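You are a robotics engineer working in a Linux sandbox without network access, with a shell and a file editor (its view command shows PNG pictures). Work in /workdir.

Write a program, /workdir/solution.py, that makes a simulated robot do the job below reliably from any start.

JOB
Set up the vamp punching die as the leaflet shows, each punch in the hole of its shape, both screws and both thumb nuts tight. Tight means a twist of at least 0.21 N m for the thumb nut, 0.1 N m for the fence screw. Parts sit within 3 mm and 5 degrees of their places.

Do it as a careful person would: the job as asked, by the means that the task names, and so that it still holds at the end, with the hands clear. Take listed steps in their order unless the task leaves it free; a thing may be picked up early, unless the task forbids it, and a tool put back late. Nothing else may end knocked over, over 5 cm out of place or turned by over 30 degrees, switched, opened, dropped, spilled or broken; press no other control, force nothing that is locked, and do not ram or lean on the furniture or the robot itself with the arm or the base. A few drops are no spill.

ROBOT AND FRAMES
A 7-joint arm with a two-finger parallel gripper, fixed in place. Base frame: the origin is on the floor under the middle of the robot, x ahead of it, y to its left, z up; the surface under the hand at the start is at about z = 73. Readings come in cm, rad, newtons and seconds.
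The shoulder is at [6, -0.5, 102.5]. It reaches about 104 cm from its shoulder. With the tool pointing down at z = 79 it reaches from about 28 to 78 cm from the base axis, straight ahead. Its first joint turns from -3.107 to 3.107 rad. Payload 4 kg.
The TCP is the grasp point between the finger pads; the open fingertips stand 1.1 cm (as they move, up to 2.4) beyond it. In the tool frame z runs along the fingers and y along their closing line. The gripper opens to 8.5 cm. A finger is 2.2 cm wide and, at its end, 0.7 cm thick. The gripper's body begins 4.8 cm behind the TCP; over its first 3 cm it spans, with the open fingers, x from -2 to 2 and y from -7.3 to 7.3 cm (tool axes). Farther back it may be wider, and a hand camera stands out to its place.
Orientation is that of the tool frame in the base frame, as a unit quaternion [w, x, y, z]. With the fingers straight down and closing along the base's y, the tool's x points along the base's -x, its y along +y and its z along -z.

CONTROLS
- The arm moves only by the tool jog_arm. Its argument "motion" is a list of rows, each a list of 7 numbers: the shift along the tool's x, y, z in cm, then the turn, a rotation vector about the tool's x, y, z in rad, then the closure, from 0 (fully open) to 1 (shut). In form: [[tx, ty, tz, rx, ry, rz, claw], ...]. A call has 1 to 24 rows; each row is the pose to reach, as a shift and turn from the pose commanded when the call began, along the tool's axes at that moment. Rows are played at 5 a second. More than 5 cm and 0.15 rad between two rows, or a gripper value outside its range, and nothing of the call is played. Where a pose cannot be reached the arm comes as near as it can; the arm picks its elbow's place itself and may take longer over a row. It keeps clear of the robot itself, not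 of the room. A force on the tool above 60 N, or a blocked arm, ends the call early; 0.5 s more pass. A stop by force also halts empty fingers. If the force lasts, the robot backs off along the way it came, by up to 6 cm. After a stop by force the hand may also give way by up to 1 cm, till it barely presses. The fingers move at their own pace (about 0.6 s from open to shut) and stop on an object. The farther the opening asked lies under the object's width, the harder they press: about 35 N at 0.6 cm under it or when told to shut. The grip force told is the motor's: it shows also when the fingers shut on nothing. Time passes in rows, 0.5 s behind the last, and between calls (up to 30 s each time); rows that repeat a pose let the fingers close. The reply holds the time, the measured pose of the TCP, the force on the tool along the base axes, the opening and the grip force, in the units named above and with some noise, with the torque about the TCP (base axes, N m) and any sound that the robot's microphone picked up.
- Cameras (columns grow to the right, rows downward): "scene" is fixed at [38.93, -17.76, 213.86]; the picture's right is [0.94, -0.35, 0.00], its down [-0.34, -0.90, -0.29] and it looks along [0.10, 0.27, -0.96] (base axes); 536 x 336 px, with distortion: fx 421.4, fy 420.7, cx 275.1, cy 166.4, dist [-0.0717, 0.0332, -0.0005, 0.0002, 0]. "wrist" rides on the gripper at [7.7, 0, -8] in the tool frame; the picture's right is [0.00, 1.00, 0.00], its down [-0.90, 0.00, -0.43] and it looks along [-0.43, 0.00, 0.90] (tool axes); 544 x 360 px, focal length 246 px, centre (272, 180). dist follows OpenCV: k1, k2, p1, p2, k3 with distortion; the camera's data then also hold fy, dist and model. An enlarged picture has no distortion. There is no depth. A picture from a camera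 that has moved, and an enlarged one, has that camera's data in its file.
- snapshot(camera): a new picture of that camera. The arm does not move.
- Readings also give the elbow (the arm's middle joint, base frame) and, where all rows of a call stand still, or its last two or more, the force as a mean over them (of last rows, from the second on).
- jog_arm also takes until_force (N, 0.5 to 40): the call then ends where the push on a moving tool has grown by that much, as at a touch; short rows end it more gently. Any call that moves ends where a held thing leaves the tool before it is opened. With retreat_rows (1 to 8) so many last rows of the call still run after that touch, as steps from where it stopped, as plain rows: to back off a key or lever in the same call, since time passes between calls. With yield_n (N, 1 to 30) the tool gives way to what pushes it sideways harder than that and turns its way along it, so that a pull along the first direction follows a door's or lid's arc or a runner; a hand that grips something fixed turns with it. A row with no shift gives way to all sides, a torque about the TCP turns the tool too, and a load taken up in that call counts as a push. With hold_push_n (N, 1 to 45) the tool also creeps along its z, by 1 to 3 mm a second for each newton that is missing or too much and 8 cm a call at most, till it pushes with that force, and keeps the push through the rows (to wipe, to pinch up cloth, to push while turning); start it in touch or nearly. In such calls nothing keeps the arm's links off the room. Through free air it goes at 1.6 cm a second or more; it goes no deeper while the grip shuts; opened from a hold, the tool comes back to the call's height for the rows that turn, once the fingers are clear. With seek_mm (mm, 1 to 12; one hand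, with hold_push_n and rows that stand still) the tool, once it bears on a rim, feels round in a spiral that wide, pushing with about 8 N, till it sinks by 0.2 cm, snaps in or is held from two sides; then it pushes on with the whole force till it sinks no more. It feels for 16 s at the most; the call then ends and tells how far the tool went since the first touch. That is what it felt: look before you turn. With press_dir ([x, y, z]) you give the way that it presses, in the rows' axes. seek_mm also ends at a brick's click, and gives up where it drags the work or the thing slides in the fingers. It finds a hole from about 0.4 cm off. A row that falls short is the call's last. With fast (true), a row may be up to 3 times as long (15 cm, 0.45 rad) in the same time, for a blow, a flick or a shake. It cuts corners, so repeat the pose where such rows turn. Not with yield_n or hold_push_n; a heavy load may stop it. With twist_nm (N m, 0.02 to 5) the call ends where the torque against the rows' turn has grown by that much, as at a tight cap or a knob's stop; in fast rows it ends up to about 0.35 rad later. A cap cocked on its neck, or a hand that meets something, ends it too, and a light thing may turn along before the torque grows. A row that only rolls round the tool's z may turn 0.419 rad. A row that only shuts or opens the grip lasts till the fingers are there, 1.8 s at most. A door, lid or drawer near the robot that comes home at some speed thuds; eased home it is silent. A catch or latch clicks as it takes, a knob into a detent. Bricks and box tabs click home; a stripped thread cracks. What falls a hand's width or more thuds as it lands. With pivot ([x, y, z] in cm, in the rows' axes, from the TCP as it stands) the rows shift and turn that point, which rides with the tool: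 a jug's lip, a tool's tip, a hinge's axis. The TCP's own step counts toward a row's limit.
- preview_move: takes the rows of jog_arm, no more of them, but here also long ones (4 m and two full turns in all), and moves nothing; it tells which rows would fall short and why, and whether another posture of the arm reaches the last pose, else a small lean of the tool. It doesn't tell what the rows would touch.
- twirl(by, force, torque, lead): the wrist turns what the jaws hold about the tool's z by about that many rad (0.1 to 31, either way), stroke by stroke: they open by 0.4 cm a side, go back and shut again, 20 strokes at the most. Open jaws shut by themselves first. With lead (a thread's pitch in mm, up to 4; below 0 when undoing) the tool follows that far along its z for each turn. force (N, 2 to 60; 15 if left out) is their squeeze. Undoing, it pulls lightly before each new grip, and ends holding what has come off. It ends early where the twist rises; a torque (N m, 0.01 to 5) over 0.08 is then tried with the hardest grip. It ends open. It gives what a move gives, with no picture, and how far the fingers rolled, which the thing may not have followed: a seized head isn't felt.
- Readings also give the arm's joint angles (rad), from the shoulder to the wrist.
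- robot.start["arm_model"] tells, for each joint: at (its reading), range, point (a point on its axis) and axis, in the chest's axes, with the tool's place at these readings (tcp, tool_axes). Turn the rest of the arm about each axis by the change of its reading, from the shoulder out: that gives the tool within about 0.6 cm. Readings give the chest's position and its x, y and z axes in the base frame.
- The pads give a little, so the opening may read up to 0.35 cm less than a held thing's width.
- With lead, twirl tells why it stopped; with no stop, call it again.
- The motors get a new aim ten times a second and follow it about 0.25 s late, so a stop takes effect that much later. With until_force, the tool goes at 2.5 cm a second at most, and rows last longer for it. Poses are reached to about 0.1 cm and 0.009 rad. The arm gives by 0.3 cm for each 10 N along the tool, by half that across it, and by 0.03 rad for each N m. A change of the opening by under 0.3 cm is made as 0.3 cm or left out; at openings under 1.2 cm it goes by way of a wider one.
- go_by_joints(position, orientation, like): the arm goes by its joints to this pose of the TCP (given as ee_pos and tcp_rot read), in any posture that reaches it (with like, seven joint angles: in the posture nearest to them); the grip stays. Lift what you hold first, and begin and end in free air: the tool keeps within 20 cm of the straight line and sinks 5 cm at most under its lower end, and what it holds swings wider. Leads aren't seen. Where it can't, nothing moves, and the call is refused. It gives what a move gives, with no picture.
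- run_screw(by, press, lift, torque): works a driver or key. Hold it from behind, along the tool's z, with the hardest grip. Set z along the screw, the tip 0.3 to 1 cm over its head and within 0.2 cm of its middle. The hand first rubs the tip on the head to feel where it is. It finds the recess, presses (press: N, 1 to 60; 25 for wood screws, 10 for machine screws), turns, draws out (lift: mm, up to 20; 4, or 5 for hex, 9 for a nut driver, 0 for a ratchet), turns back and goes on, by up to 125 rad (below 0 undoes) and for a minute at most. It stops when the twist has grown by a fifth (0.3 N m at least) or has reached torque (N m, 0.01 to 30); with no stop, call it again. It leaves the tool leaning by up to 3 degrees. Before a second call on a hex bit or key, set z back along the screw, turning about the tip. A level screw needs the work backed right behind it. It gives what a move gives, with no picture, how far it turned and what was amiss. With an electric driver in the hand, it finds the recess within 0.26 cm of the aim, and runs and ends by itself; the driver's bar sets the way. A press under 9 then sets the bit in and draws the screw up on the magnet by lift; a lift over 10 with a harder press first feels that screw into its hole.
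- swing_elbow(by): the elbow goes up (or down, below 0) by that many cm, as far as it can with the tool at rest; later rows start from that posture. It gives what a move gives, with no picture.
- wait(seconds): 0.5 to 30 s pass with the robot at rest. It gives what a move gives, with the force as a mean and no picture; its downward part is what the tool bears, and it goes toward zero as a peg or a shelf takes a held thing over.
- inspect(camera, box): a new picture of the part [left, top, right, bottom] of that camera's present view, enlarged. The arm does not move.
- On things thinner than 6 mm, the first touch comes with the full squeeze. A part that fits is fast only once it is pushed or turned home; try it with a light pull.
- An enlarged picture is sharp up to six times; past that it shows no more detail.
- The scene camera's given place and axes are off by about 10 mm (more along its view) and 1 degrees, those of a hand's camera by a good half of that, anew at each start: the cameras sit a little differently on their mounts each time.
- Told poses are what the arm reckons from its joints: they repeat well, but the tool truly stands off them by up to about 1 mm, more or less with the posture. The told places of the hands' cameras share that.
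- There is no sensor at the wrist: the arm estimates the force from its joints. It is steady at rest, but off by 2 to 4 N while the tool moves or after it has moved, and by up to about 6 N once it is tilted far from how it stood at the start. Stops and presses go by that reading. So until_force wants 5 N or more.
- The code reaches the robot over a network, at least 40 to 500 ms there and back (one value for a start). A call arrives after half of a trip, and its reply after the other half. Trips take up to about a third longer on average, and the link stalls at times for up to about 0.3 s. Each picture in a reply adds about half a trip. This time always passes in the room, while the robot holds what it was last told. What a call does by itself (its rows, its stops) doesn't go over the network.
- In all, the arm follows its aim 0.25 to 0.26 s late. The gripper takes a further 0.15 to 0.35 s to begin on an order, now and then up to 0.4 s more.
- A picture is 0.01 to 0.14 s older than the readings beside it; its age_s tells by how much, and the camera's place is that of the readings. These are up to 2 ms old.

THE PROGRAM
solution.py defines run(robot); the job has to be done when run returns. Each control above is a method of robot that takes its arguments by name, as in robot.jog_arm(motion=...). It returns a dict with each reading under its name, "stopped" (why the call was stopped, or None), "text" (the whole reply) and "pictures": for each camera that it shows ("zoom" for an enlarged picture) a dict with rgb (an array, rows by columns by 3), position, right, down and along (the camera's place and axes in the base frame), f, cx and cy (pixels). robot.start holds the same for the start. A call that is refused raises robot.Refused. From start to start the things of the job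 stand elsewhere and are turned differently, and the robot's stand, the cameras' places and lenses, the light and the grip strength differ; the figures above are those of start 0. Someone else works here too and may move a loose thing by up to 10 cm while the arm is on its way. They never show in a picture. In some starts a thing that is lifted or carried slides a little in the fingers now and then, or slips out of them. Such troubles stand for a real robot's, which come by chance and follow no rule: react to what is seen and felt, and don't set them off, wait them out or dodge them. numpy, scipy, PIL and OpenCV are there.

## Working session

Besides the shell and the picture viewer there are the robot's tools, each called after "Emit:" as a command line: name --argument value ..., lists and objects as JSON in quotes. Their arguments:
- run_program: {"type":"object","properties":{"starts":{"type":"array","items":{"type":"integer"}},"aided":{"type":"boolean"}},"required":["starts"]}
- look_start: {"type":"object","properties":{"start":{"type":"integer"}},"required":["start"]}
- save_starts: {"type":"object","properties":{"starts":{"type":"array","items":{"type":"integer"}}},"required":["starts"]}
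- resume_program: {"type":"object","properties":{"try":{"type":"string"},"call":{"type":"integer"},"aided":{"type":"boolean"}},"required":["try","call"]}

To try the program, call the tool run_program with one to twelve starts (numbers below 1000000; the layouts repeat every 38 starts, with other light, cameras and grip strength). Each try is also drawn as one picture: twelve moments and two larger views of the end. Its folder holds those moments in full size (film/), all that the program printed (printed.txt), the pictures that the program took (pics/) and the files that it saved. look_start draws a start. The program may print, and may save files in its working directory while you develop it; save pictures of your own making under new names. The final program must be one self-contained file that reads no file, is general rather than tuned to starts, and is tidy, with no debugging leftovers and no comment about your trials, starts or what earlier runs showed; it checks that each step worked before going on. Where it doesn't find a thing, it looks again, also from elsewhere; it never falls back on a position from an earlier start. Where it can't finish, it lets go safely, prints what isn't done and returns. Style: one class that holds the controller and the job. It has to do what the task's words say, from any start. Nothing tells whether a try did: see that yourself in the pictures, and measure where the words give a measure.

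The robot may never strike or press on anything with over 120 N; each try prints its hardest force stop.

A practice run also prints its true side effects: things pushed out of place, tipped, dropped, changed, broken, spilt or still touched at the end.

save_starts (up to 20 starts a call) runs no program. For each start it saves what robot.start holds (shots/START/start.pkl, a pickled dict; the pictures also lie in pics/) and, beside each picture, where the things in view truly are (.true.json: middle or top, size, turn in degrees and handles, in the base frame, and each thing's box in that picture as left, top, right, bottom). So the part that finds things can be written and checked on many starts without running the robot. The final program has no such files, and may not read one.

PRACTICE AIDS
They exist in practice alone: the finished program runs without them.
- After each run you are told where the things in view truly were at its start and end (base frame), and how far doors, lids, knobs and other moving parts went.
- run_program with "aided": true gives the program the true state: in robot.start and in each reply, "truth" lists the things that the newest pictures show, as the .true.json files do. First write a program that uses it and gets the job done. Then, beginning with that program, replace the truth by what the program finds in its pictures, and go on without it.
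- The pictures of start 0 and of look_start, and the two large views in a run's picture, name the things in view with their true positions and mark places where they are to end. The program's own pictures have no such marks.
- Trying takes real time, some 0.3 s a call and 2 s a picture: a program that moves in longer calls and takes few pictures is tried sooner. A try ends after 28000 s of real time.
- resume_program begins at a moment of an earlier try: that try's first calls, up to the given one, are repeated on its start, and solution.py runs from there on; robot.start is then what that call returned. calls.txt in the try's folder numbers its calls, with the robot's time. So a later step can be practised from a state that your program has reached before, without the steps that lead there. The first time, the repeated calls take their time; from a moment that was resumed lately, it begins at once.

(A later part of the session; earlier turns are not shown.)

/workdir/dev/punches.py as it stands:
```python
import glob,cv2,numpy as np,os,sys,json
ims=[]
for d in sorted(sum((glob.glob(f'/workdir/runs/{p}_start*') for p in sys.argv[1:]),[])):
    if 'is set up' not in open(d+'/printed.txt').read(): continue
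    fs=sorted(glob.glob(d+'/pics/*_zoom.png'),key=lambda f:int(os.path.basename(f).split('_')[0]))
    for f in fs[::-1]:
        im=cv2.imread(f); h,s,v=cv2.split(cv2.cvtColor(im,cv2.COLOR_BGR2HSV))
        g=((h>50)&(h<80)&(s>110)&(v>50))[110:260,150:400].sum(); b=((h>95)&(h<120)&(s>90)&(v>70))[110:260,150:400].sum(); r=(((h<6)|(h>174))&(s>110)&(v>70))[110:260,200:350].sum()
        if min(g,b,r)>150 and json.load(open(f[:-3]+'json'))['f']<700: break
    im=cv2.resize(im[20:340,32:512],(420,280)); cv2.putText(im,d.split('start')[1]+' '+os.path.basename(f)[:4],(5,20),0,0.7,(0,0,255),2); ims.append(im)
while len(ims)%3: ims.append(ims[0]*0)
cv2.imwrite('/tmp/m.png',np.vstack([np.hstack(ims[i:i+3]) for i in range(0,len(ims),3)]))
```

Emit:
run_program --starts '[50010,55219,60428,65637,70844,76054,81263,86470,91679,96889,102098,107307]'

```text
start 50010: the program ran to its end; ended at 2200 s after 795 calls; force stops 0; side effects: none; picture: runs/064_start50010/film.png
truly, at the start (base frame, cm): nylon pad middle [39.6, 50.2, 74.4], turned -45.0 degrees; brass fence middle [45.2, 9.7, 74.4], turned -146.0 degrees; guide plate middle [31.1, 46.0, 74.4], turned -45.0 degrees; strike plate middle [24.7, 39.6, 75.1], turned -45.0 degrees; round punch middle [37.0, 8.0, 74.4], turned -109.0 degrees; round punch middle [63.2, 25.6, 75.7], turned -72.0 degrees; diamond punch middle [66.1, 0.9, 75.7], turned 129.0 degrees; diamond punch middle [77.6, 17.6, 75.7], turned -98.0 degrees; slot punch middle [66.6, 29.8, 75.7], turned -103.0 degrees; slot punch middle [78.3, 5.9, 74.5], turned -43.0 degrees; large punch middle [56.4, -1.4, 75.7], turned -52.0 degrees; rubber spring middle [55.3, 16.3, 75.1], turned 92.0 degrees; bronze bush middle [65.7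, 5.9, 74.6], turned 128.0 degrees; rubber spring middle [59.8, 29.9, 75.1], turned -99.0 degrees; bronze bush middle [71.7, -6.8, 74.6], turned -139.0 degrees; thumb nut middle [71.0, 24.3, 74.7], turned 151.0 degrees
truly, at the end (base frame, cm): nylon pad middle [50.2, 29.7, 76.0], turned 135.0 degrees; brass fence middle [46.5, 26.0, 76.0], turned 135.0 degrees; guide plate middle [50.2, 29.7, 78.4], turned -45.0 degrees; strike plate middle [50.2, 29.7, 81.5], turned 135.0 degrees; round punch middle [54.4, 27.4, 78.4], turned 166.0 degrees; thumb nut middle [44.3, 35.7, 81.9], turned 120.0 degrees; fence screw middle [49.7, 22.8, 75.8], turned -6.0 degrees; thumb nut middle [56.1, 23.8, 81.9], turned 8.0 degrees; fence screw middle [43.3, 29.2, 75.8], turned 2.0 degrees; die base middle [49.1, 28.6, 78.2], turned -45.0 degrees; die job board middle [46.3, 25.8, 74.0], turned -45.0 degrees; die leaflet middle [71.6, 48.7, 86.3], turned -50.0 degrees; cross screwdriver middle [19.4, 32.9, 75.4], turned -45.0 degrees
The die is set up; both screws and both thumb nuts are tight.

start 55219: the program ran to its end; ended at 2562 s after 884 calls; force stops 0; side effects: none; picture: runs/064_start55219/film.png
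truly, at the start (base frame, cm): nylon pad middle [36.1, 60.8, 74.4], turned -45.0 degrees; brass fence middle [35.7, 35.8, 74.4], turned -57.0 degrees; guide plate middle [27.6, 56.6, 74.4], turned -45.0 degrees; strike plate middle [21.2, 50.2, 75.1], turned -45.0 degrees; round punch middle [72.2, 27.1, 75.7], turned 154.0 degrees; round punch middle [50.6, 48.1, 75.7], turned 46.0 degrees; diamond punch middle [66.0, 12.4, 75.7], turned 5.0 degrees; diamond punch middle [50.2, 5.2, 75.7], turned -82.0 degrees; slot punch middle [57.1, 25.2, 74.5], turned -45.0 degrees; slot punch middle [71.4, 8.2, 74.5], turned -75.0 degrees; large punch middle [76.3, 27.5, 75.7], turned 7.0 degrees; rubber spring middle [56.2, 20.7, 75.1], turned -81.0 degrees; bronze bush middle [59.5, 17.9, 74.6], turned -126.0 degrees; rubber spring middle [57.1, 43.5, 75.1], turned 28.0 degrees; bronze bush middle [57.5, 5.1, 74.6], turned 104.0 degrees; thumb nut middle [46.7, 21.8, 74.7], turned 155.0 degrees
truly, at the end (base frame, cm): nylon pad middle [46.7, 40.2, 76.0], turned 135.0 degrees; brass fence middle [43.0, 36.5, 76.0], turned 135.0 degrees; guide plate middle [46.6, 40.2, 78.4], turned -45.0 degrees; strike plate middle [46.7, 40.2, 81.5], turned 135.0 degrees; rubber spring middle [40.7, 46.2, 76.7], turned 115.0 degrees; thumb nut middle [40.7, 46.2, 81.9], turned 147.0 degrees; thumb nut middle [52.6, 34.3, 81.9], turned 160.0 degrees; fence screw middle [39.8, 39.7, 75.8], turned -40.0 degrees; die base middle [45.6, 39.2, 78.2], turned -45.0 degrees; die job board middle [42.8, 36.4, 74.0], turned -45.0 degrees; cross screwdriver middle [15.9, 43.5, 75.4], turned -45.0 degrees; die leaflet middle [69.8, 57.1, 86.3], turned -46.0 degrees; teal t-shirt middle [41.7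, 87.5, 76.2], its own corners (two of the hem, then the upper outer ends) [[36.4, 81.6, 73.1], [40.9, 87.3, 73.1], [52.1, 84.0, 73.1], [32.3, 89.0, 73.1]], the middle of its top edge [49.2, 91.8, 73.5], 20% lying open
The die is set up; both screws and both thumb nuts are tight.

start 60428: the program ran to its end; ended at 3054 s after 1334 calls; force stops 0; side effects: none; picture: runs/064_start60428/film.png
truly, at the start (base frame, cm): nylon pad middle [58.5, -2.5, 74.4], turned -90.0 degrees; brass fence middle [40.7, -20.4, 74.4], turned 110.0 degrees; guide plate middle [49.5, 0.5, 74.4], turned -90.0 degrees; strike plate middle [40.5, 0.5, 75.1], turned -90.0 degrees; round punch middle [30.2, -28.8, 75.7], turned -128.0 degrees; round punch middle [62.6, -40.0, 75.7], turned 147.0 degrees; diamond punch middle [48.7, -65.0, 75.7], turned -75.0 degrees; diamond punch middle [48.4, -51.9, 75.7], turned -50.0 degrees; slot punch middle [49.7, -36.9, 74.5], turned 17.0 degrees; slot punch middle [45.6, -54.9, 74.5], turned -179.0 degrees; large punch middle [30.6, -50.4, 75.7], turned 36.0 degrees; rubber spring middle [36.1, -40.8, 75.1], turned 66.0 degrees; bronze bush middle [30.2, -33.1, 74.6], turned 161.0 degrees; rubber spring middle [38.3, -36.1, 75.1], turned 20.0 degrees; bronze bush middle [38.8, -56.2, 74.6], turned -45.0 degrees; thumb nut middle [57.9, -38.2, 74.7], turned 108.0 degrees
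truly, at the end (base frame, cm): brass fence middle [46.3, -24.5, 76.0], turned 91.0 degrees; guide plate middle [51.5, -24.6, 78.4], turned -90.0 degrees; strike plate middle [51.5, -24.6, 81.5], turned 90.0 degrees; thumb nut middle [51.5, -16.1, 81.9], turned 141.0 degrees; fence screw middle [46.3, -20.0, 75.8], turned -125.0 degrees; thumb nut middle [51.5, -32.9, 81.9], turned 54.0 degrees; fence screw middle [46.3, -29.0, 75.8], turned -136.0 degrees; die base middle [50.0, -24.5, 78.2], turned -90.0 degrees; die job board middle [46.0, -24.5, 74.0], turned -90.0 degrees; cross screwdriver middle [32.0, -0.5, 75.4], turned -90.0 degrees; die leaflet middle [80.8, -28.9, 86.3], turned -89.0 degrees; teal t-shirt middle [81.3, 12.4, 76.2], its own corners (two of the hem, then the upper outer ends) [[73.4, 12.0, 73.1], [80.6, 12.8, 73.1], [86.2, 2.6, 73.1], [75.8, 20.1, 73.1]], the middle of its top edge [89.7, 10.2, 73.5], 20% lying open
The die is set up; both screws and both thumb nuts are tight.

start 65637: the program ran to its end; ended at 2586 s after 940 calls; force stops 0; side effects: none; picture: runs/064_start65637/film.png
truly, at the start (base frame, cm): nylon pad middle [43.1, 60.8, 74.4], turned -45.0 degrees; brass fence middle [45.6, 32.2, 74.4], turned -45.0 degrees; guide plate middle [34.7, 56.6, 74.4], turned -45.0 degrees; strike plate middle [28.3, 50.2, 75.1], turned -45.0 degrees; round punch middle [65.3, 17.2, 75.7], turned 72.0 degrees; round punch middle [64.9, 40.9, 75.7], turned -116.0 degrees; diamond punch middle [81.2, 6.5, 75.7], turned 7.0 degrees; slot punch middle [57.9, 54.1, 75.3], turned 124.0 degrees; slot punch middle [72.1, 4.2, 74.5], turned 73.0 degrees; large punch middle [61.9, 15.3, 75.7], turned 39.0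 degrees; rubber spring middle [63.1, 23.3, 75.1], turned -112.0 degrees; bronze bush middle [50.8, 9.9, 74.6], turned -125.0 degrees; rubber spring middle [37.9, 34.5, 75.1], turned 128.0 degrees; bronze bush middle [74.4, 14.4, 74.6], turned -126.0 degrees; thumb nut middle [53.6, 21.5, 74.7], turned 110.0 degrees; fence screw middle [41.0, 40.7, 74.3], turned -118.0 degrees
truly, at the end (base frame, cm): nylon pad middle [53.7, 40.3, 76.0], turned 135.0 degrees; brass fence middle [50.0, 36.6, 76.0], turned -44.0 degrees; guide plate middle [53.7, 40.3, 78.4], turned -45.0 degrees; strike plate middle [53.7, 40.2, 81.5], turned 135.0 degrees; thumb nut middle [47.8, 46.2, 81.9], turned 105.0 degrees; fence screw middle [46.9, 39.8, 75.8], turned 4.0 degrees; thumb nut middle [59.7, 34.3, 81.9], turned 137.0 degrees; fence screw middle [53.2, 33.4, 75.8], turned 178.0 degrees; die base middle [52.7, 39.2, 78.2], turned -45.0 degrees; die job board middle [49.9, 36.4, 74.0], turned -45.0 degrees; die leaflet middle [74.6, 60.5, 86.3], turned -38.0 degrees; cross screwdriver middle [23.0, 43.5, 75.4], turned -45.0 degrees
The die is set up; both screws and both thumb nuts are tight.

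start 70844: the program ran to its end; ended at 2216 s after 878 calls; force stops 0; side effects: none; picture: runs/064_start70844/film.png
truly, at the start (base frame, cm): nylon pad middle [43.1, 60.8, 74.4], turned -45.0 degrees; brass fence middle [45.6, 32.2, 74.4], turned -45.0 degrees; guide plate middle [34.7, 56.6, 74.4], turned -45.0 degrees; strike plate middle [28.3, 50.2, 75.1], turned -45.0 degrees; round punch middle [67.2, 19.9, 75.7], turned -153.0 degrees; round punch middle [64.6, 25.2, 75.7], turned 7.0 degrees; diamond punch middle [72.2, 16.3, 75.7], turned 88.0 degrees; diamond punch middle [65.8, 13.6, 75.7], turned 177.0 degrees; slot punch middle [57.6, 17.9, 74.5], turned -61.0 degrees; slot punch middle [71.2, 4.3, 74.5], turned 30.0 degrees; large punch middle [63.4, 17.9, 75.7], turned 97.0 degrees; rubber spring middle [68.3, 39.4, 75.1], turned 143.0 degrees; bronze bush middle [79.1, 28.8, 74.6], turned -120.0 degrees; rubber spring middle [37.9, 38.3, 75.1], turned 149.0 degrees; bronze bush middle [80.5, 10.3, 74.6], turned -59.0 degrees; thumb nut middle [52.0, 22.4, 74.7], turned 170.0 degrees
truly, at the end (base frame, cm): brass fence middle [50.1, 36.6, 76.0], turned -45.0 degrees; guide plate middle [53.8, 40.3, 78.4], turned -45.0 degrees; strike plate middle [53.8, 40.2, 81.5], turned 135.0 degrees; thumb nut middle [47.9, 46.2, 81.9], turned 164.0 degrees; fence screw middle [46.9, 39.8, 75.8], turned -154.0 degrees; thumb nut middle [59.7, 34.3, 81.9], turned 13.0 degrees; fence screw middle [53.3, 33.4, 75.8], turned 19.0 degrees; die base middle [52.7, 39.2, 78.2], turned -45.0 degrees; die job board middle [49.9, 36.4, 74.0], turned -45.0 degrees; cross screwdriver middle [23.0, 43.5, 75.4], turned -45.0 degrees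; die leaflet middle [74.9, 60.7, 86.3], turned -42.0 degrees; teal t-shirt middle [48.7, 87.5, 76.2], its own corners (two of the hem, then the upper outer ends) [[43.5, 81.6, 73.1], [47.9, 87.3, 73.1], [59.2, 84.0, 73.1], [39.4, 89.0, 73.1]], the middle of its top edge [56.2, 91.8, 73.5], 20% lying open
The die is set up; both screws and both thumb nuts are tight.

start 76054: the program ran to its end; ended at 2513 s after 1015 calls; force stops 0; side effects: none; picture: runs/064_start76054/film.png
truly, at the start (base frame, cm): nylon pad middle [58.5, 2.5, 74.4], turned -90.0 degrees; brass fence middle [37.4, -14.5, 74.4], turned 156.0 degrees; guide plate middle [49.5, 5.5, 74.4], turned -90.0 degrees; strike plate middle [40.5, 5.5, 75.1], turned -90.0 degrees; round punch middle [66.3, -52.4, 74.8], turned 122.0 degrees; round punch middle [62.6, -29.6, 75.7], turned 157.0 degrees; diamond punch middle [32.0, -54.6, 75.7], turned -12.0 degrees; diamond punch middle [61.0, -44.1, 75.7], turned 111.0 degrees; slot punch middle [59.3, -28.9, 74.5], turned -10.0 degrees; slot punch middle [39.4, -58.7, 74.5], turned -139.0 degrees; large punch middle [30.9, -51.2, 75.7], turned 56.0 degrees; rubber spring middle [57.5, -34.1, 75.1], turned 159.0 degrees; bronze bush middle [42.6, -44.6, 74.6], turned -146.0 degrees; rubber spring middle [34.8, -32.2, 75.1], turned -86.0 degrees; bronze bush middle [60.5, -56.4, 74.6], turned -92.0 degrees; thumb nut middle [39.4, -32.8, 74.7], turned -25.0 degrees
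truly, at the end (base frame, cm): nylon pad middle [51.5, -19.5, 76.0], turned 90.0 degrees; brass fence middle [46.3, -19.5, 76.0], turned 91.0 degrees; guide plate middle [51.5, -19.5, 78.4], turned -90.0 degrees; strike plate middle [51.6, -19.5, 81.5], turned 90.0 degrees; thumb nut middle [51.5, -11.1, 81.9], turned -37.0 degrees; fence screw middle [46.3, -15.0, 75.8], turned -163.0 degrees; thumb nut middle [51.5, -27.9, 81.9], turned 27.0 degrees; fence screw middle [46.3, -24.0, 75.8], turned -14.0 degrees; die base middle [50.0, -19.5, 78.2], turned -90.0 degrees; die job board middle [46.0, -19.5, 74.0], turned -90.0 degrees; cross screwdriver middle [32.0, 4.5, 75.4], turned -90.0 degrees; die leaflet middle [78.1, -24.7, 86.3], turned -87.0 degrees; teal t-shirt middle [81.3, 17.4, 76.2], its own corners (two of the hem, then the upper outer ends) [[73.4, 17.0, 73.1], [80.6, 17.8, 73.1], [86.2, 7.6, 73.1], [75.8, 25.1, 73.1]], the middle of its top edge [89.7, 15.2, 73.5], 20% lying open
The die is set up; both screws and both thumb nuts are tight.

start 81263: the program ran to its end; ended at 2804 s after 1019 calls; force stops 0; side effects: none; picture: runs/064_start81263/film.png
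truly, at the start (base frame, cm): nylon pad middle [58.5, 7.5, 74.4], turned -90.0 degrees; brass fence middle [40.3, -26.4, 74.4], turned -67.0 degrees; guide plate middle [49.5, 10.5, 74.4], turned -90.0 degrees; strike plate middle [40.5, 10.5, 75.1], turned -90.0 degrees; round punch middle [31.1, -38.8, 75.7], turned -23.0 degrees; round punch middle [59.3, -25.0, 75.7], turned -80.0 degrees; diamond punch middle [46.3, -57.7, 75.7], turned 129.0 degrees; diamond punch middle [61.7, -39.5, 75.7], turned 162.0 degrees; slot punch middle [63.0, -27.2, 74.5], turned -11.0 degrees; slot punch middle [47.5, -49.8, 74.5], turned -103.0 degrees; large punch middle [43.7, -37.1, 75.7], turned 102.0 degrees; rubber spring middle [59.6, -10.5, 75.1], turned 179.0 degrees; bronze bush middle [25.5, -21.2, 74.1], turned 111.0 degrees; rubber spring middle [36.9, -13.0, 75.1], turned 41.0 degrees; bronze bush middle [56.1, -49.6, 74.6], turned 67.0 degrees; thumb nut middle [58.8, -18.7, 74.7], turned -159.0 degrees
truly, at the end (base frame, cm): brass fence middle [46.3, -14.6, 76.0], turned -90.0 degrees; guide plate middle [51.5, -14.6, 78.4], turned -90.0 degrees; strike plate middle [51.5, -14.6, 81.5], turned 90.0 degrees; thumb nut middle [51.5, -6.2, 81.9], turned 172.0 degrees; fence screw middle [46.2, -19.0, 75.8], turned 123.0 degrees; thumb nut middle [51.4, -23.0, 81.9], turned -97.0 degrees; fence screw middle [46.2, -10.0, 75.8], turned -104.0 degrees; die base middle [49.9, -14.6, 78.2], turned -90.0 degrees; die job board middle [46.0, -14.5, 74.0], turned -90.0 degrees; die leaflet middle [77.4, -13.6, 86.3], turned -89.0 degrees; cross screwdriver middle [32.0, 9.5, 75.4], turned -90.0 degrees; teal t-shirt middle [81.3, 22.4, 76.2], its own corners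 (two of the hem, then the upper outer ends) [[73.4, 22.0, 73.1], [80.6, 22.8, 73.1], [86.2, 12.6, 73.1], [75.8, 30.1, 73.1]], the middle of its top edge [89.7, 20.2, 73.5], 20% lying open
The die is set up; both screws and both thumb nuts are tight.

start 86470: the program ran to its end; ended at 2336 s after 868 calls; force stops 0; side effects: none; picture: runs/064_start86470/film.png
truly, at the start (base frame, cm): nylon pad middle [46.7, 50.2, 74.4], turned -45.0 degrees; brass fence middle [49.1, 21.6, 74.4], turned -45.0 degrees; guide plate middle [38.2, 46.0, 74.4], turned -45.0 degrees; strike plate middle [31.8, 39.6, 75.1], turned -45.0 degrees; round punch middle [57.2, -2.6, 75.7], turned -25.0 degrees; round punch middle [65.8, 31.6, 75.7], turned -102.0 degrees; diamond punch middle [86.9, 14.1, 75.7], turned 62.0 degrees; diamond punch middle [71.1, 11.7, 75.7], turned -35.0 degrees; slot punch middle [62.1, 34.2, 74.5], turned -161.0 degrees; slot punch middle [73.5, -1.8, 74.5], turned 101.0 degrees; large punch middle [89.1, 18.5, 74.8], turned -9.0 degrees; rubber spring middle [70.6, 29.9, 75.1], turned -125.0 degrees; bronze bush middle [58.3, 1.5, 74.6], turned -105.0 degrees; rubber spring middle [67.0, 19.1, 75.1], turned -67.0 degrees; bronze bush middle [67.5, -8.6, 74.6], turned -75.0 degrees; thumb nut middle [56.1, 12.0, 74.7], turned -30.0 degrees
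truly, at the end (base frame, cm): nylon pad middle [57.3, 29.6, 76.0], turned 134.0 degrees; brass fence middle [53.5, 26.0, 76.0], turned -44.0 degrees; guide plate middle [57.4, 29.6, 78.4], turned -45.0 degrees; strike plate middle [57.3, 29.6, 81.5], turned 135.0 degrees; thumb nut middle [51.4, 35.6, 81.9], turned -25.0 degrees; fence screw middle [50.4, 29.1, 75.8], turned -21.0 degrees; thumb nut middle [63.2, 23.7, 81.9], turned 25.0 degrees; fence screw middle [56.8, 22.8, 75.8], turned 8.0 degrees; die base middle [56.2, 28.6, 78.2], turned -45.0 degrees; die job board middle [53.4, 25.8, 74.0], turned -45.0 degrees; die leaflet middle [73.1, 50.7, 86.3], turned -45.0 degrees; cross screwdriver middle [26.5, 32.9, 75.4], turned -45.0 degrees; teal t-shirt middle [52.3, 76.9, 76.2], its own corners (two of the hem, then the upper outer ends) [[47.0, 71.0, 73.1], [51.5, 76.7, 73.1], [62.7, 73.4, 73.1], [42.9, 78.4, 73.1]], the middle of its top edge [59.8, 81.2, 73.5], 20% lying open
The die is set up; both screws and both thumb nuts are tight.

start 91679: the program ran to its end; ended at 3104 s after 1228 calls; force stops 0; side effects: none; picture: runs/064_start91679/film.png
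truly, at the start (base frame, cm): nylon pad middle [58.5, 7.5, 74.4], turned -90.0 degrees; brass fence middle [33.0, -20.0, 74.4], turned -17.0 degrees; guide plate middle [49.5, 10.5, 74.4], turned -90.0 degrees; strike plate middle [40.5, 10.5, 75.1], turned -90.0 degrees; round punch middle [28.5, -32.3, 75.7], turned -42.0 degrees; round punch middle [61.4, -20.3, 75.7], turned 60.0 degrees; diamond punch middle [37.8, -54.5, 75.7], turned -65.0 degrees; diamond punch middle [62.2, -46.7, 75.7], turned -130.0 degrees; slot punch middle [63.2, -14.3, 74.5], turned -7.0 degrees; slot punch middle [40.7, -49.3, 74.5], turned 18.0 degrees; large punch middle [49.7, -38.1, 75.7], turned 157.0 degrees; rubber spring middle [39.1, -26.3, 75.1], turned 170.0 degrees; bronze bush middle [28.1, -43.2, 74.6], turned -179.0 degrees; rubber spring middle [44.5, -35.5, 75.1], turned -90.0 degrees; bronze bush middle [34.6, -50.4, 74.6], turned -33.0 degrees; thumb nut middle [61.8, -28.8, 74.7], turned 20.0 degrees
truly, at the end (base frame, cm): brass fence middle [46.3, -14.5, 76.0], turned -89.0 degrees; guide plate middle [51.5, -14.5, 78.4], turned -90.0 degrees; strike plate middle [51.5, -14.5, 81.5], turned 90.0 degrees; round punch middle [52.8, -19.1, 78.4], turned 61.0 degrees; rubber spring middle [51.5, -22.8, 76.7], turned -133.0 degrees; thumb nut middle [51.5, -6.1, 81.9], turned -10.0 degrees; fence screw middle [46.3, -10.0, 75.8], turned -160.0 degrees; thumb nut middle [51.5, -22.9, 81.9], turned 133.0 degrees; fence screw middle [46.3, -19.0, 75.8], turned -47.0 degrees; die base middle [50.0, -14.5, 78.2], turned -90.0 degrees; die job board middle [46.0, -14.5, 74.0], turned -90.0 degrees; die leaflet middle [80.6, -11.9, 86.3], turned -87.0 degrees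; cross screwdriver middle [32.0, 9.5, 75.4], turned -90.0 degrees
The die is set up; both screws and both thumb nuts are tight.

start 96889: the program ran to its end; ended at 2435 s after 834 calls; force stops 0; side effects: none; picture: runs/064_start96889/film.png
truly, at the start (base frame, cm): nylon pad middle [40.6, 64.1, 74.4], turned -70.0 degrees; brass fence middle [45.6, 32.2, 74.4], turned -45.0 degrees; guide plate middle [34.7, 56.6, 74.4], turned -45.0 degrees; strike plate middle [26.5, 51.8, 75.1], turned -30.0 degrees; round punch middle [64.2, 17.8, 75.7], turned -74.0 degrees; round punch middle [66.8, 24.2, 75.7], turned 116.0 degrees; diamond punch middle [79.3, 8.8, 75.7], turned -85.0 degrees; diamond punch middle [49.1, 11.6, 75.7], turned 95.0 degrees; slot punch middle [62.6, 28.1, 74.5], turned -8.0 degrees; slot punch middle [65.4, 1.6, 74.5], turned -159.0 degrees; large punch middle [81.0, 28.8, 75.7], turned -40.0 degrees; rubber spring middle [59.0, 45.1, 75.1], turned 133.0 degrees; bronze bush middle [58.9, 6.1, 74.6], turned 100.0 degrees; rubber spring middle [36.5, 33.5, 75.1], turned -100.0 degrees; bronze bush middle [85.1, 17.2, 74.6], turned 108.0 degrees; thumb nut middle [60.7, 19.7, 74.7], turned 50.0 degrees
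truly, at the end (base frame, cm): nylon pad middle [53.8, 40.3, 76.0], turned 135.0 degrees; brass fence middle [50.1, 36.7, 76.0], turned -45.0 degrees; guide plate middle [53.8, 40.3, 78.4], turned -45.0 degrees; strike plate middle [53.8, 40.3, 81.5], turned 135.0 degrees; diamond punch middle [55.9, 40.2, 78.4], turned -90.0 degrees; thumb nut middle [59.7, 34.3, 81.9], turned 23.0 degrees; fence screw middle [53.3, 33.4, 75.8], turned 84.0 degrees; thumb nut middle [47.8, 46.2, 81.9], turned -77.0 degrees; fence screw middle [46.9, 39.8, 75.8], turned -72.0 degrees; die base middle [52.7, 39.2, 78.2], turned -45.0 degrees; die job board middle [49.9, 36.4, 74.0], turned -45.0 degrees; die leaflet middle [74.7, 58.4, 86.3], turned -43.0 degrees; cross screwdriver middle [23.0, 43.5, 75.4], turned -45.0 degrees; teal t-shirt middle [48.7, 87.5, 76.2], its own corners (two of the hem, then the upper outer ends) [[43.5, 81.6, 73.1], [47.9, 87.3, 73.1], [59.2, 84.0, 73.1], [39.4, 89.0, 73.1]], the middle of its top edge [56.2, 91.8, 73.5], 20% lying open
The die is set up; both screws and both thumb nuts are tight.

start 102098: the program ran to its end; ended at 2393 s after 952 calls; force stops 0; side effects: none; picture: runs/064_start102098/film.png
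truly, at the start (base frame, cm): nylon pad middle [46.7, 50.2, 74.4], turned -45.0 degrees; brass fence middle [42.7, 25.2, 74.4], turned -43.0 degrees; guide plate middle [38.2, 46.0, 74.4], turned -45.0 degrees; strike plate middle [31.8, 39.6, 75.1], turned -45.0 degrees; round punch middle [86.8, 15.5, 75.7], turned 111.0 degrees; round punch middle [61.4, 8.6, 75.7], turned 151.0 degrees; diamond punch middle [71.8, -6.3, 75.7], turned -175.0 degrees; diamond punch middle [84.9, 18.8, 75.7], turned -63.0 degrees; slot punch middle [68.8, 33.7, 74.5], turned -132.0 degrees; slot punch middle [86.9, 0.5, 74.5], turned -166.0 degrees; large punch middle [73.6, 14.1, 75.7], turned -45.0 degrees; rubber spring middle [49.1, 16.5, 75.1], turned 172.0 degrees; bronze bush middle [54.5, 2.6, 74.6], turned -30.0 degrees; rubber spring middle [72.5, 24.5, 75.1], turned 160.0 degrees; bronze bush middle [76.3, -3.9, 74.6], turned -66.0 degrees; thumb nut middle [57.6, 11.0, 74.7], turned 82.0 degrees
truly, at the end (base frame, cm): nylon pad middle [57.3, 29.6, 76.0], turned 135.0 degrees; brass fence middle [53.5, 26.0, 76.0], turned -45.0 degrees; guide plate middle [57.2, 29.7, 78.4], turned -45.0 degrees; strike plate middle [57.3, 29.6, 81.5], turned 135.0 degrees; thumb nut middle [51.3, 35.6, 81.9], turned 71.0 degrees; fence screw middle [56.7, 22.8, 75.8], turned 126.0 degrees; thumb nut middle [63.2, 23.7, 81.9], turned 172.0 degrees; fence screw middle [50.4, 29.2, 75.8], turned -56.0 degrees; die base middle [56.2, 28.6, 78.2], turned -45.0 degrees; die job board middle [53.4, 25.8, 74.0], turned -45.0 degrees; cross screwdriver middle [26.5, 32.9, 75.4], turned -45.0 degrees; die leaflet middle [81.4, 46.1, 86.3], turned -43.0 degrees; teal t-shirt middle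 [52.2, 76.9, 76.2], its own corners (two of the hem, then the upper outer ends) [[47.0, 71.0, 73.1], [51.5, 76.7, 73.1], [62.7, 73.4, 73.1], [42.9, 78.4, 73.1]], the middle of its top edge [59.7, 81.2, 73.5], 20% lying open
The die is set up; both screws and both thumb nuts are tight.

start 107307: the program ran to its end; ended at 2757 s after 877 calls; force stops 0; side effects: none; picture: runs/064_start107307/film.png
truly, at the start (base frame, cm): nylon pad middle [43.1, 46.7, 74.4], turned -45.0 degrees; brass fence middle [56.6, 8.0, 74.4], turned 35.0 degrees; guide plate middle [34.7, 42.4, 74.4], turned -45.0 degrees; strike plate middle [30.5, 33.4, 75.1], turned -54.0 degrees; round punch middle [51.2, -6.5, 75.7], turned 35.0 degrees; round punch middle [52.8, 40.7, 75.7], turned 111.0 degrees; diamond punch middle [69.9, -9.1, 75.7], turned -31.0 degrees; diamond punch middle [86.0, 10.7, 75.7], turned 149.0 degrees; slot punch middle [62.2, 33.1, 74.5], turned 61.0 degrees; slot punch middle [67.5, -4.5, 74.5], turned 122.0 degrees; large punch middle [64.0, 4.3, 75.7], turned 48.0 degrees; rubber spring middle [54.6, 34.9, 75.1], turned 88.0 degrees; bronze bush middle [55.0, -7.6, 74.6], turned 19.0 degrees; rubber spring middle [73.0, 21.4, 75.1], turned 85.0 degrees; bronze bush middle [75.4, -5.5, 74.6], turned 156.0 degrees; thumb nut middle [46.6, 11.0, 74.7], turned -35.0 degrees
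truly, at the end (base frame, cm): nylon pad middle [53.8, 26.1, 76.0], turned 135.0 degrees; brass fence middle [50.0, 22.6, 76.0], turned -44.0 degrees; guide plate middle [53.8, 26.2, 78.4], turned -45.0 degrees; strike plate middle [53.8, 26.1, 81.5], turned 135.0 degrees; thumb nut middle [47.8, 32.1, 81.9], turned -46.0 degrees; fence screw middle [46.9, 25.7, 75.8], turned 2.0 degrees; thumb nut middle [59.7, 20.2, 81.9], turned -109.0 degrees; fence screw middle [53.2, 19.3, 75.8], turned 21.0 degrees; die base middle [52.7, 25.1, 78.2], turned -45.0 degrees; die job board middle [49.9, 22.3, 74.0], turned -45.0 degrees; cross screwdriver middle [23.0, 29.3, 75.4], turned -45.0 degrees; die leaflet middle [77.2, 42.6, 86.3], turned -43.0 degrees; teal t-shirt middle [48.7, 73.4, 76.2], its own corners (two of the hem, then the upper outer ends) [[43.5, 67.4, 73.1], [47.9, 73.1, 73.1], [59.2, 69.9, 73.1], [39.4, 74.9, 73.1]], the middle of its top edge [56.2, 77.7, 73.5], 20% lying open
The die is set up; both screws and both thumb nuts are tight.
```

```bash
cd /workdir; sed -i 's/min(g,b,r)>150/min(g,b,r)>60/; s/(v>70))\[110:260,150/(v>45))[110:260,150/' dev/punches.py; python3 dev/punches.py 064; python3 - <<'E'
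import glob,re
tot=[0,0];runs=[0,0]
for d in sorted(glob.glob('runs/058_*')+glob.glob('runs/064_*')):
    L=[l.split() for l in open(d+'/calls.txt')]; L=[l for l in L if l[0].isdigit() and l[3]!='swing_elbow']
    s=''.join(l[3][0] for l in L); a=b=0
    for m in list(re.finditer(r'(j+)i(j{1,3}i){17,}',s))[1:]:
        if len(m.group(1))>=4: a+=1
        else: b+=1
    if a or b: print(d,'after handling',a,'after a look',b)
    tot[0]+=a;tot[1]+=b;runs[0]+=a>0;runs[1]+=b>0
print(tot,runs)
E
cmp solution.py runs/064_start50010/solution.py && echo same; grep -nE "open\(|pickle|note\(|truth|^import|^from|^class |print\(" solution.py; grep -n "#" solution.py | grep -v -- "-----" | cut -c1-150; head -12 solution.py
```

```text
runs/058_start19014 after handling 0 after a look 1
runs/058_start2035 after handling 8 after a look 0
runs/058_start30425 after handling 1 after a look 0
runs/058_start3801 after handling 1 after a look 0
runs/058_start41834 after handling 0 after a look 1
runs/064_start102098 after handling 0 after a look 1
runs/064_start60428 after handling 7 after a look 1
runs/064_start65637 after handling 1 after a look 0
runs/064_start70844 after handling 1 after a look 0
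runs/064_start76054 after handling 2 after a look 0
runs/064_start81263 after handling 2 after a look 0
runs/064_start91679 after handling 5 after a look 0
[28, 4] [9, 4]
same
6:import re
7:from contextlib import suppress
8:from functools import lru_cache
9:from itertools import islice, product
10:from types import SimpleNamespace as Record
12:import cv2
13:import numpy as np
14:from numpy.linalg import inv, norm
15:from scipy import ndimage
16:from scipy.spatial.transform import Rotation
1159:class Setback(Exception):
1163:class DieSetter:
1900:            print('The die is set up; both screws and both thumb nuts are tight.')
1902:            print(f'Stopped, as {setback}. Not done:', ', '.join(
672:        # The screwdriver's long edges also fit the board's rail, so only its best outline is followed up.
736:        # Seen from its flat side a nut fits well either way up: only the edge of its boss tells.
1809:            # The fingers close bit by bit along the way the head is off, which sets it straight.
1811:        # The fingertips reach past the head's lower edge, or as far as what is under it lets them.
1852:        # The fingertips bear down on the fence, so that they do not ride up off a screw's low head.
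"""Sets up the vamp punching die as its leaflet shows.

Lengths are in cm, angles in rad, poses are 4x4 matrices. The die's frame has its origin on the
board under the middle of the base, x along the base, y away from the fence and z up.
"""
import re
from contextlib import suppress
from functools import lru_cache
from itertools import islice, product
from types import SimpleNamespace as Record

import cv2
```

View /tmp/m.png

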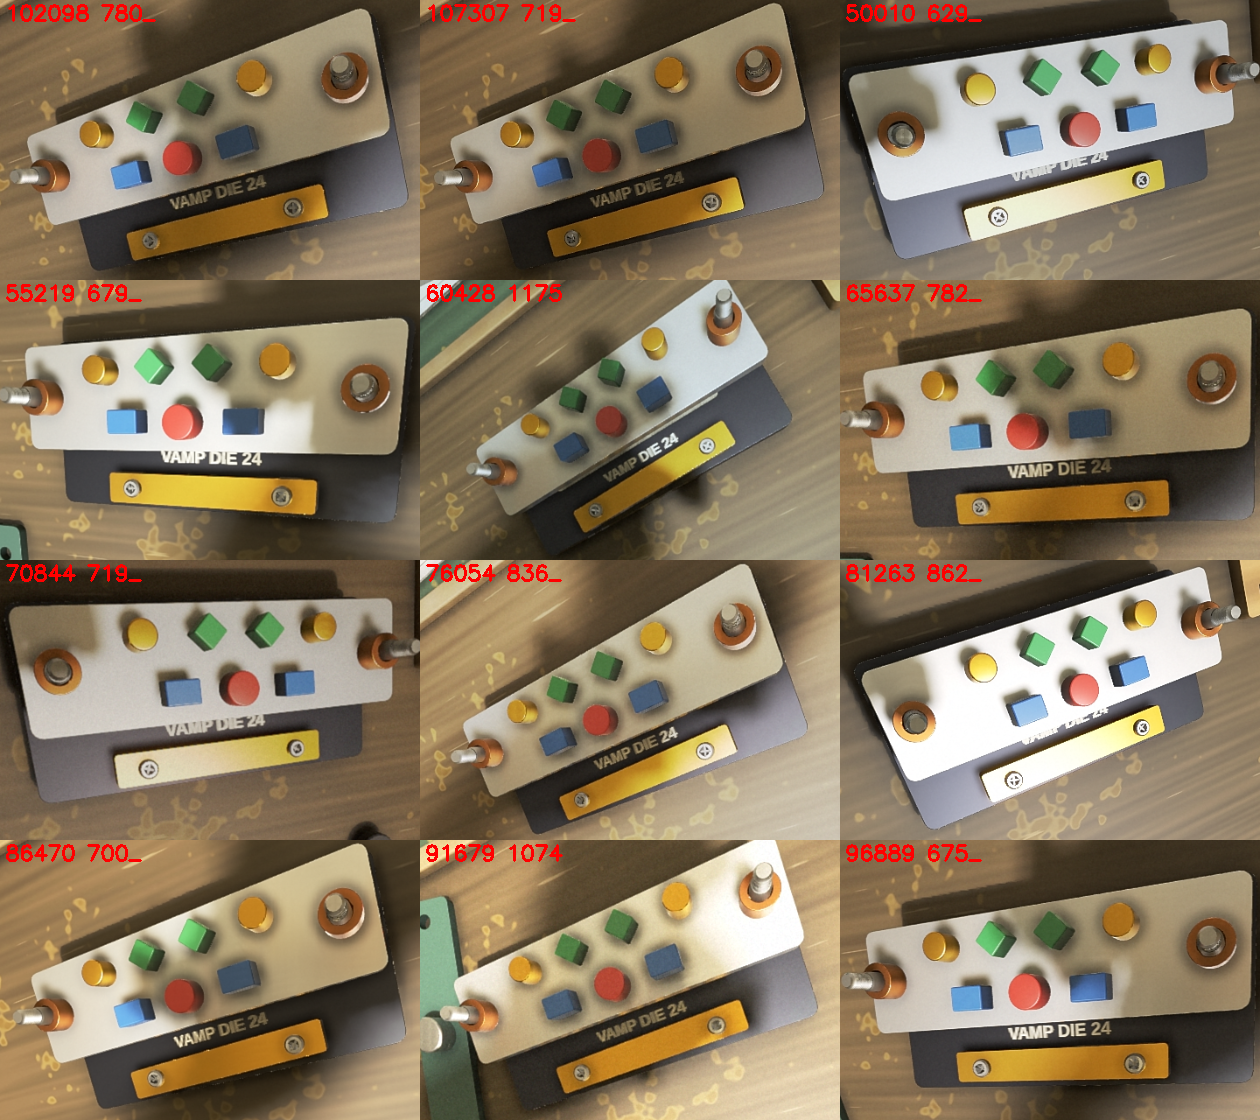

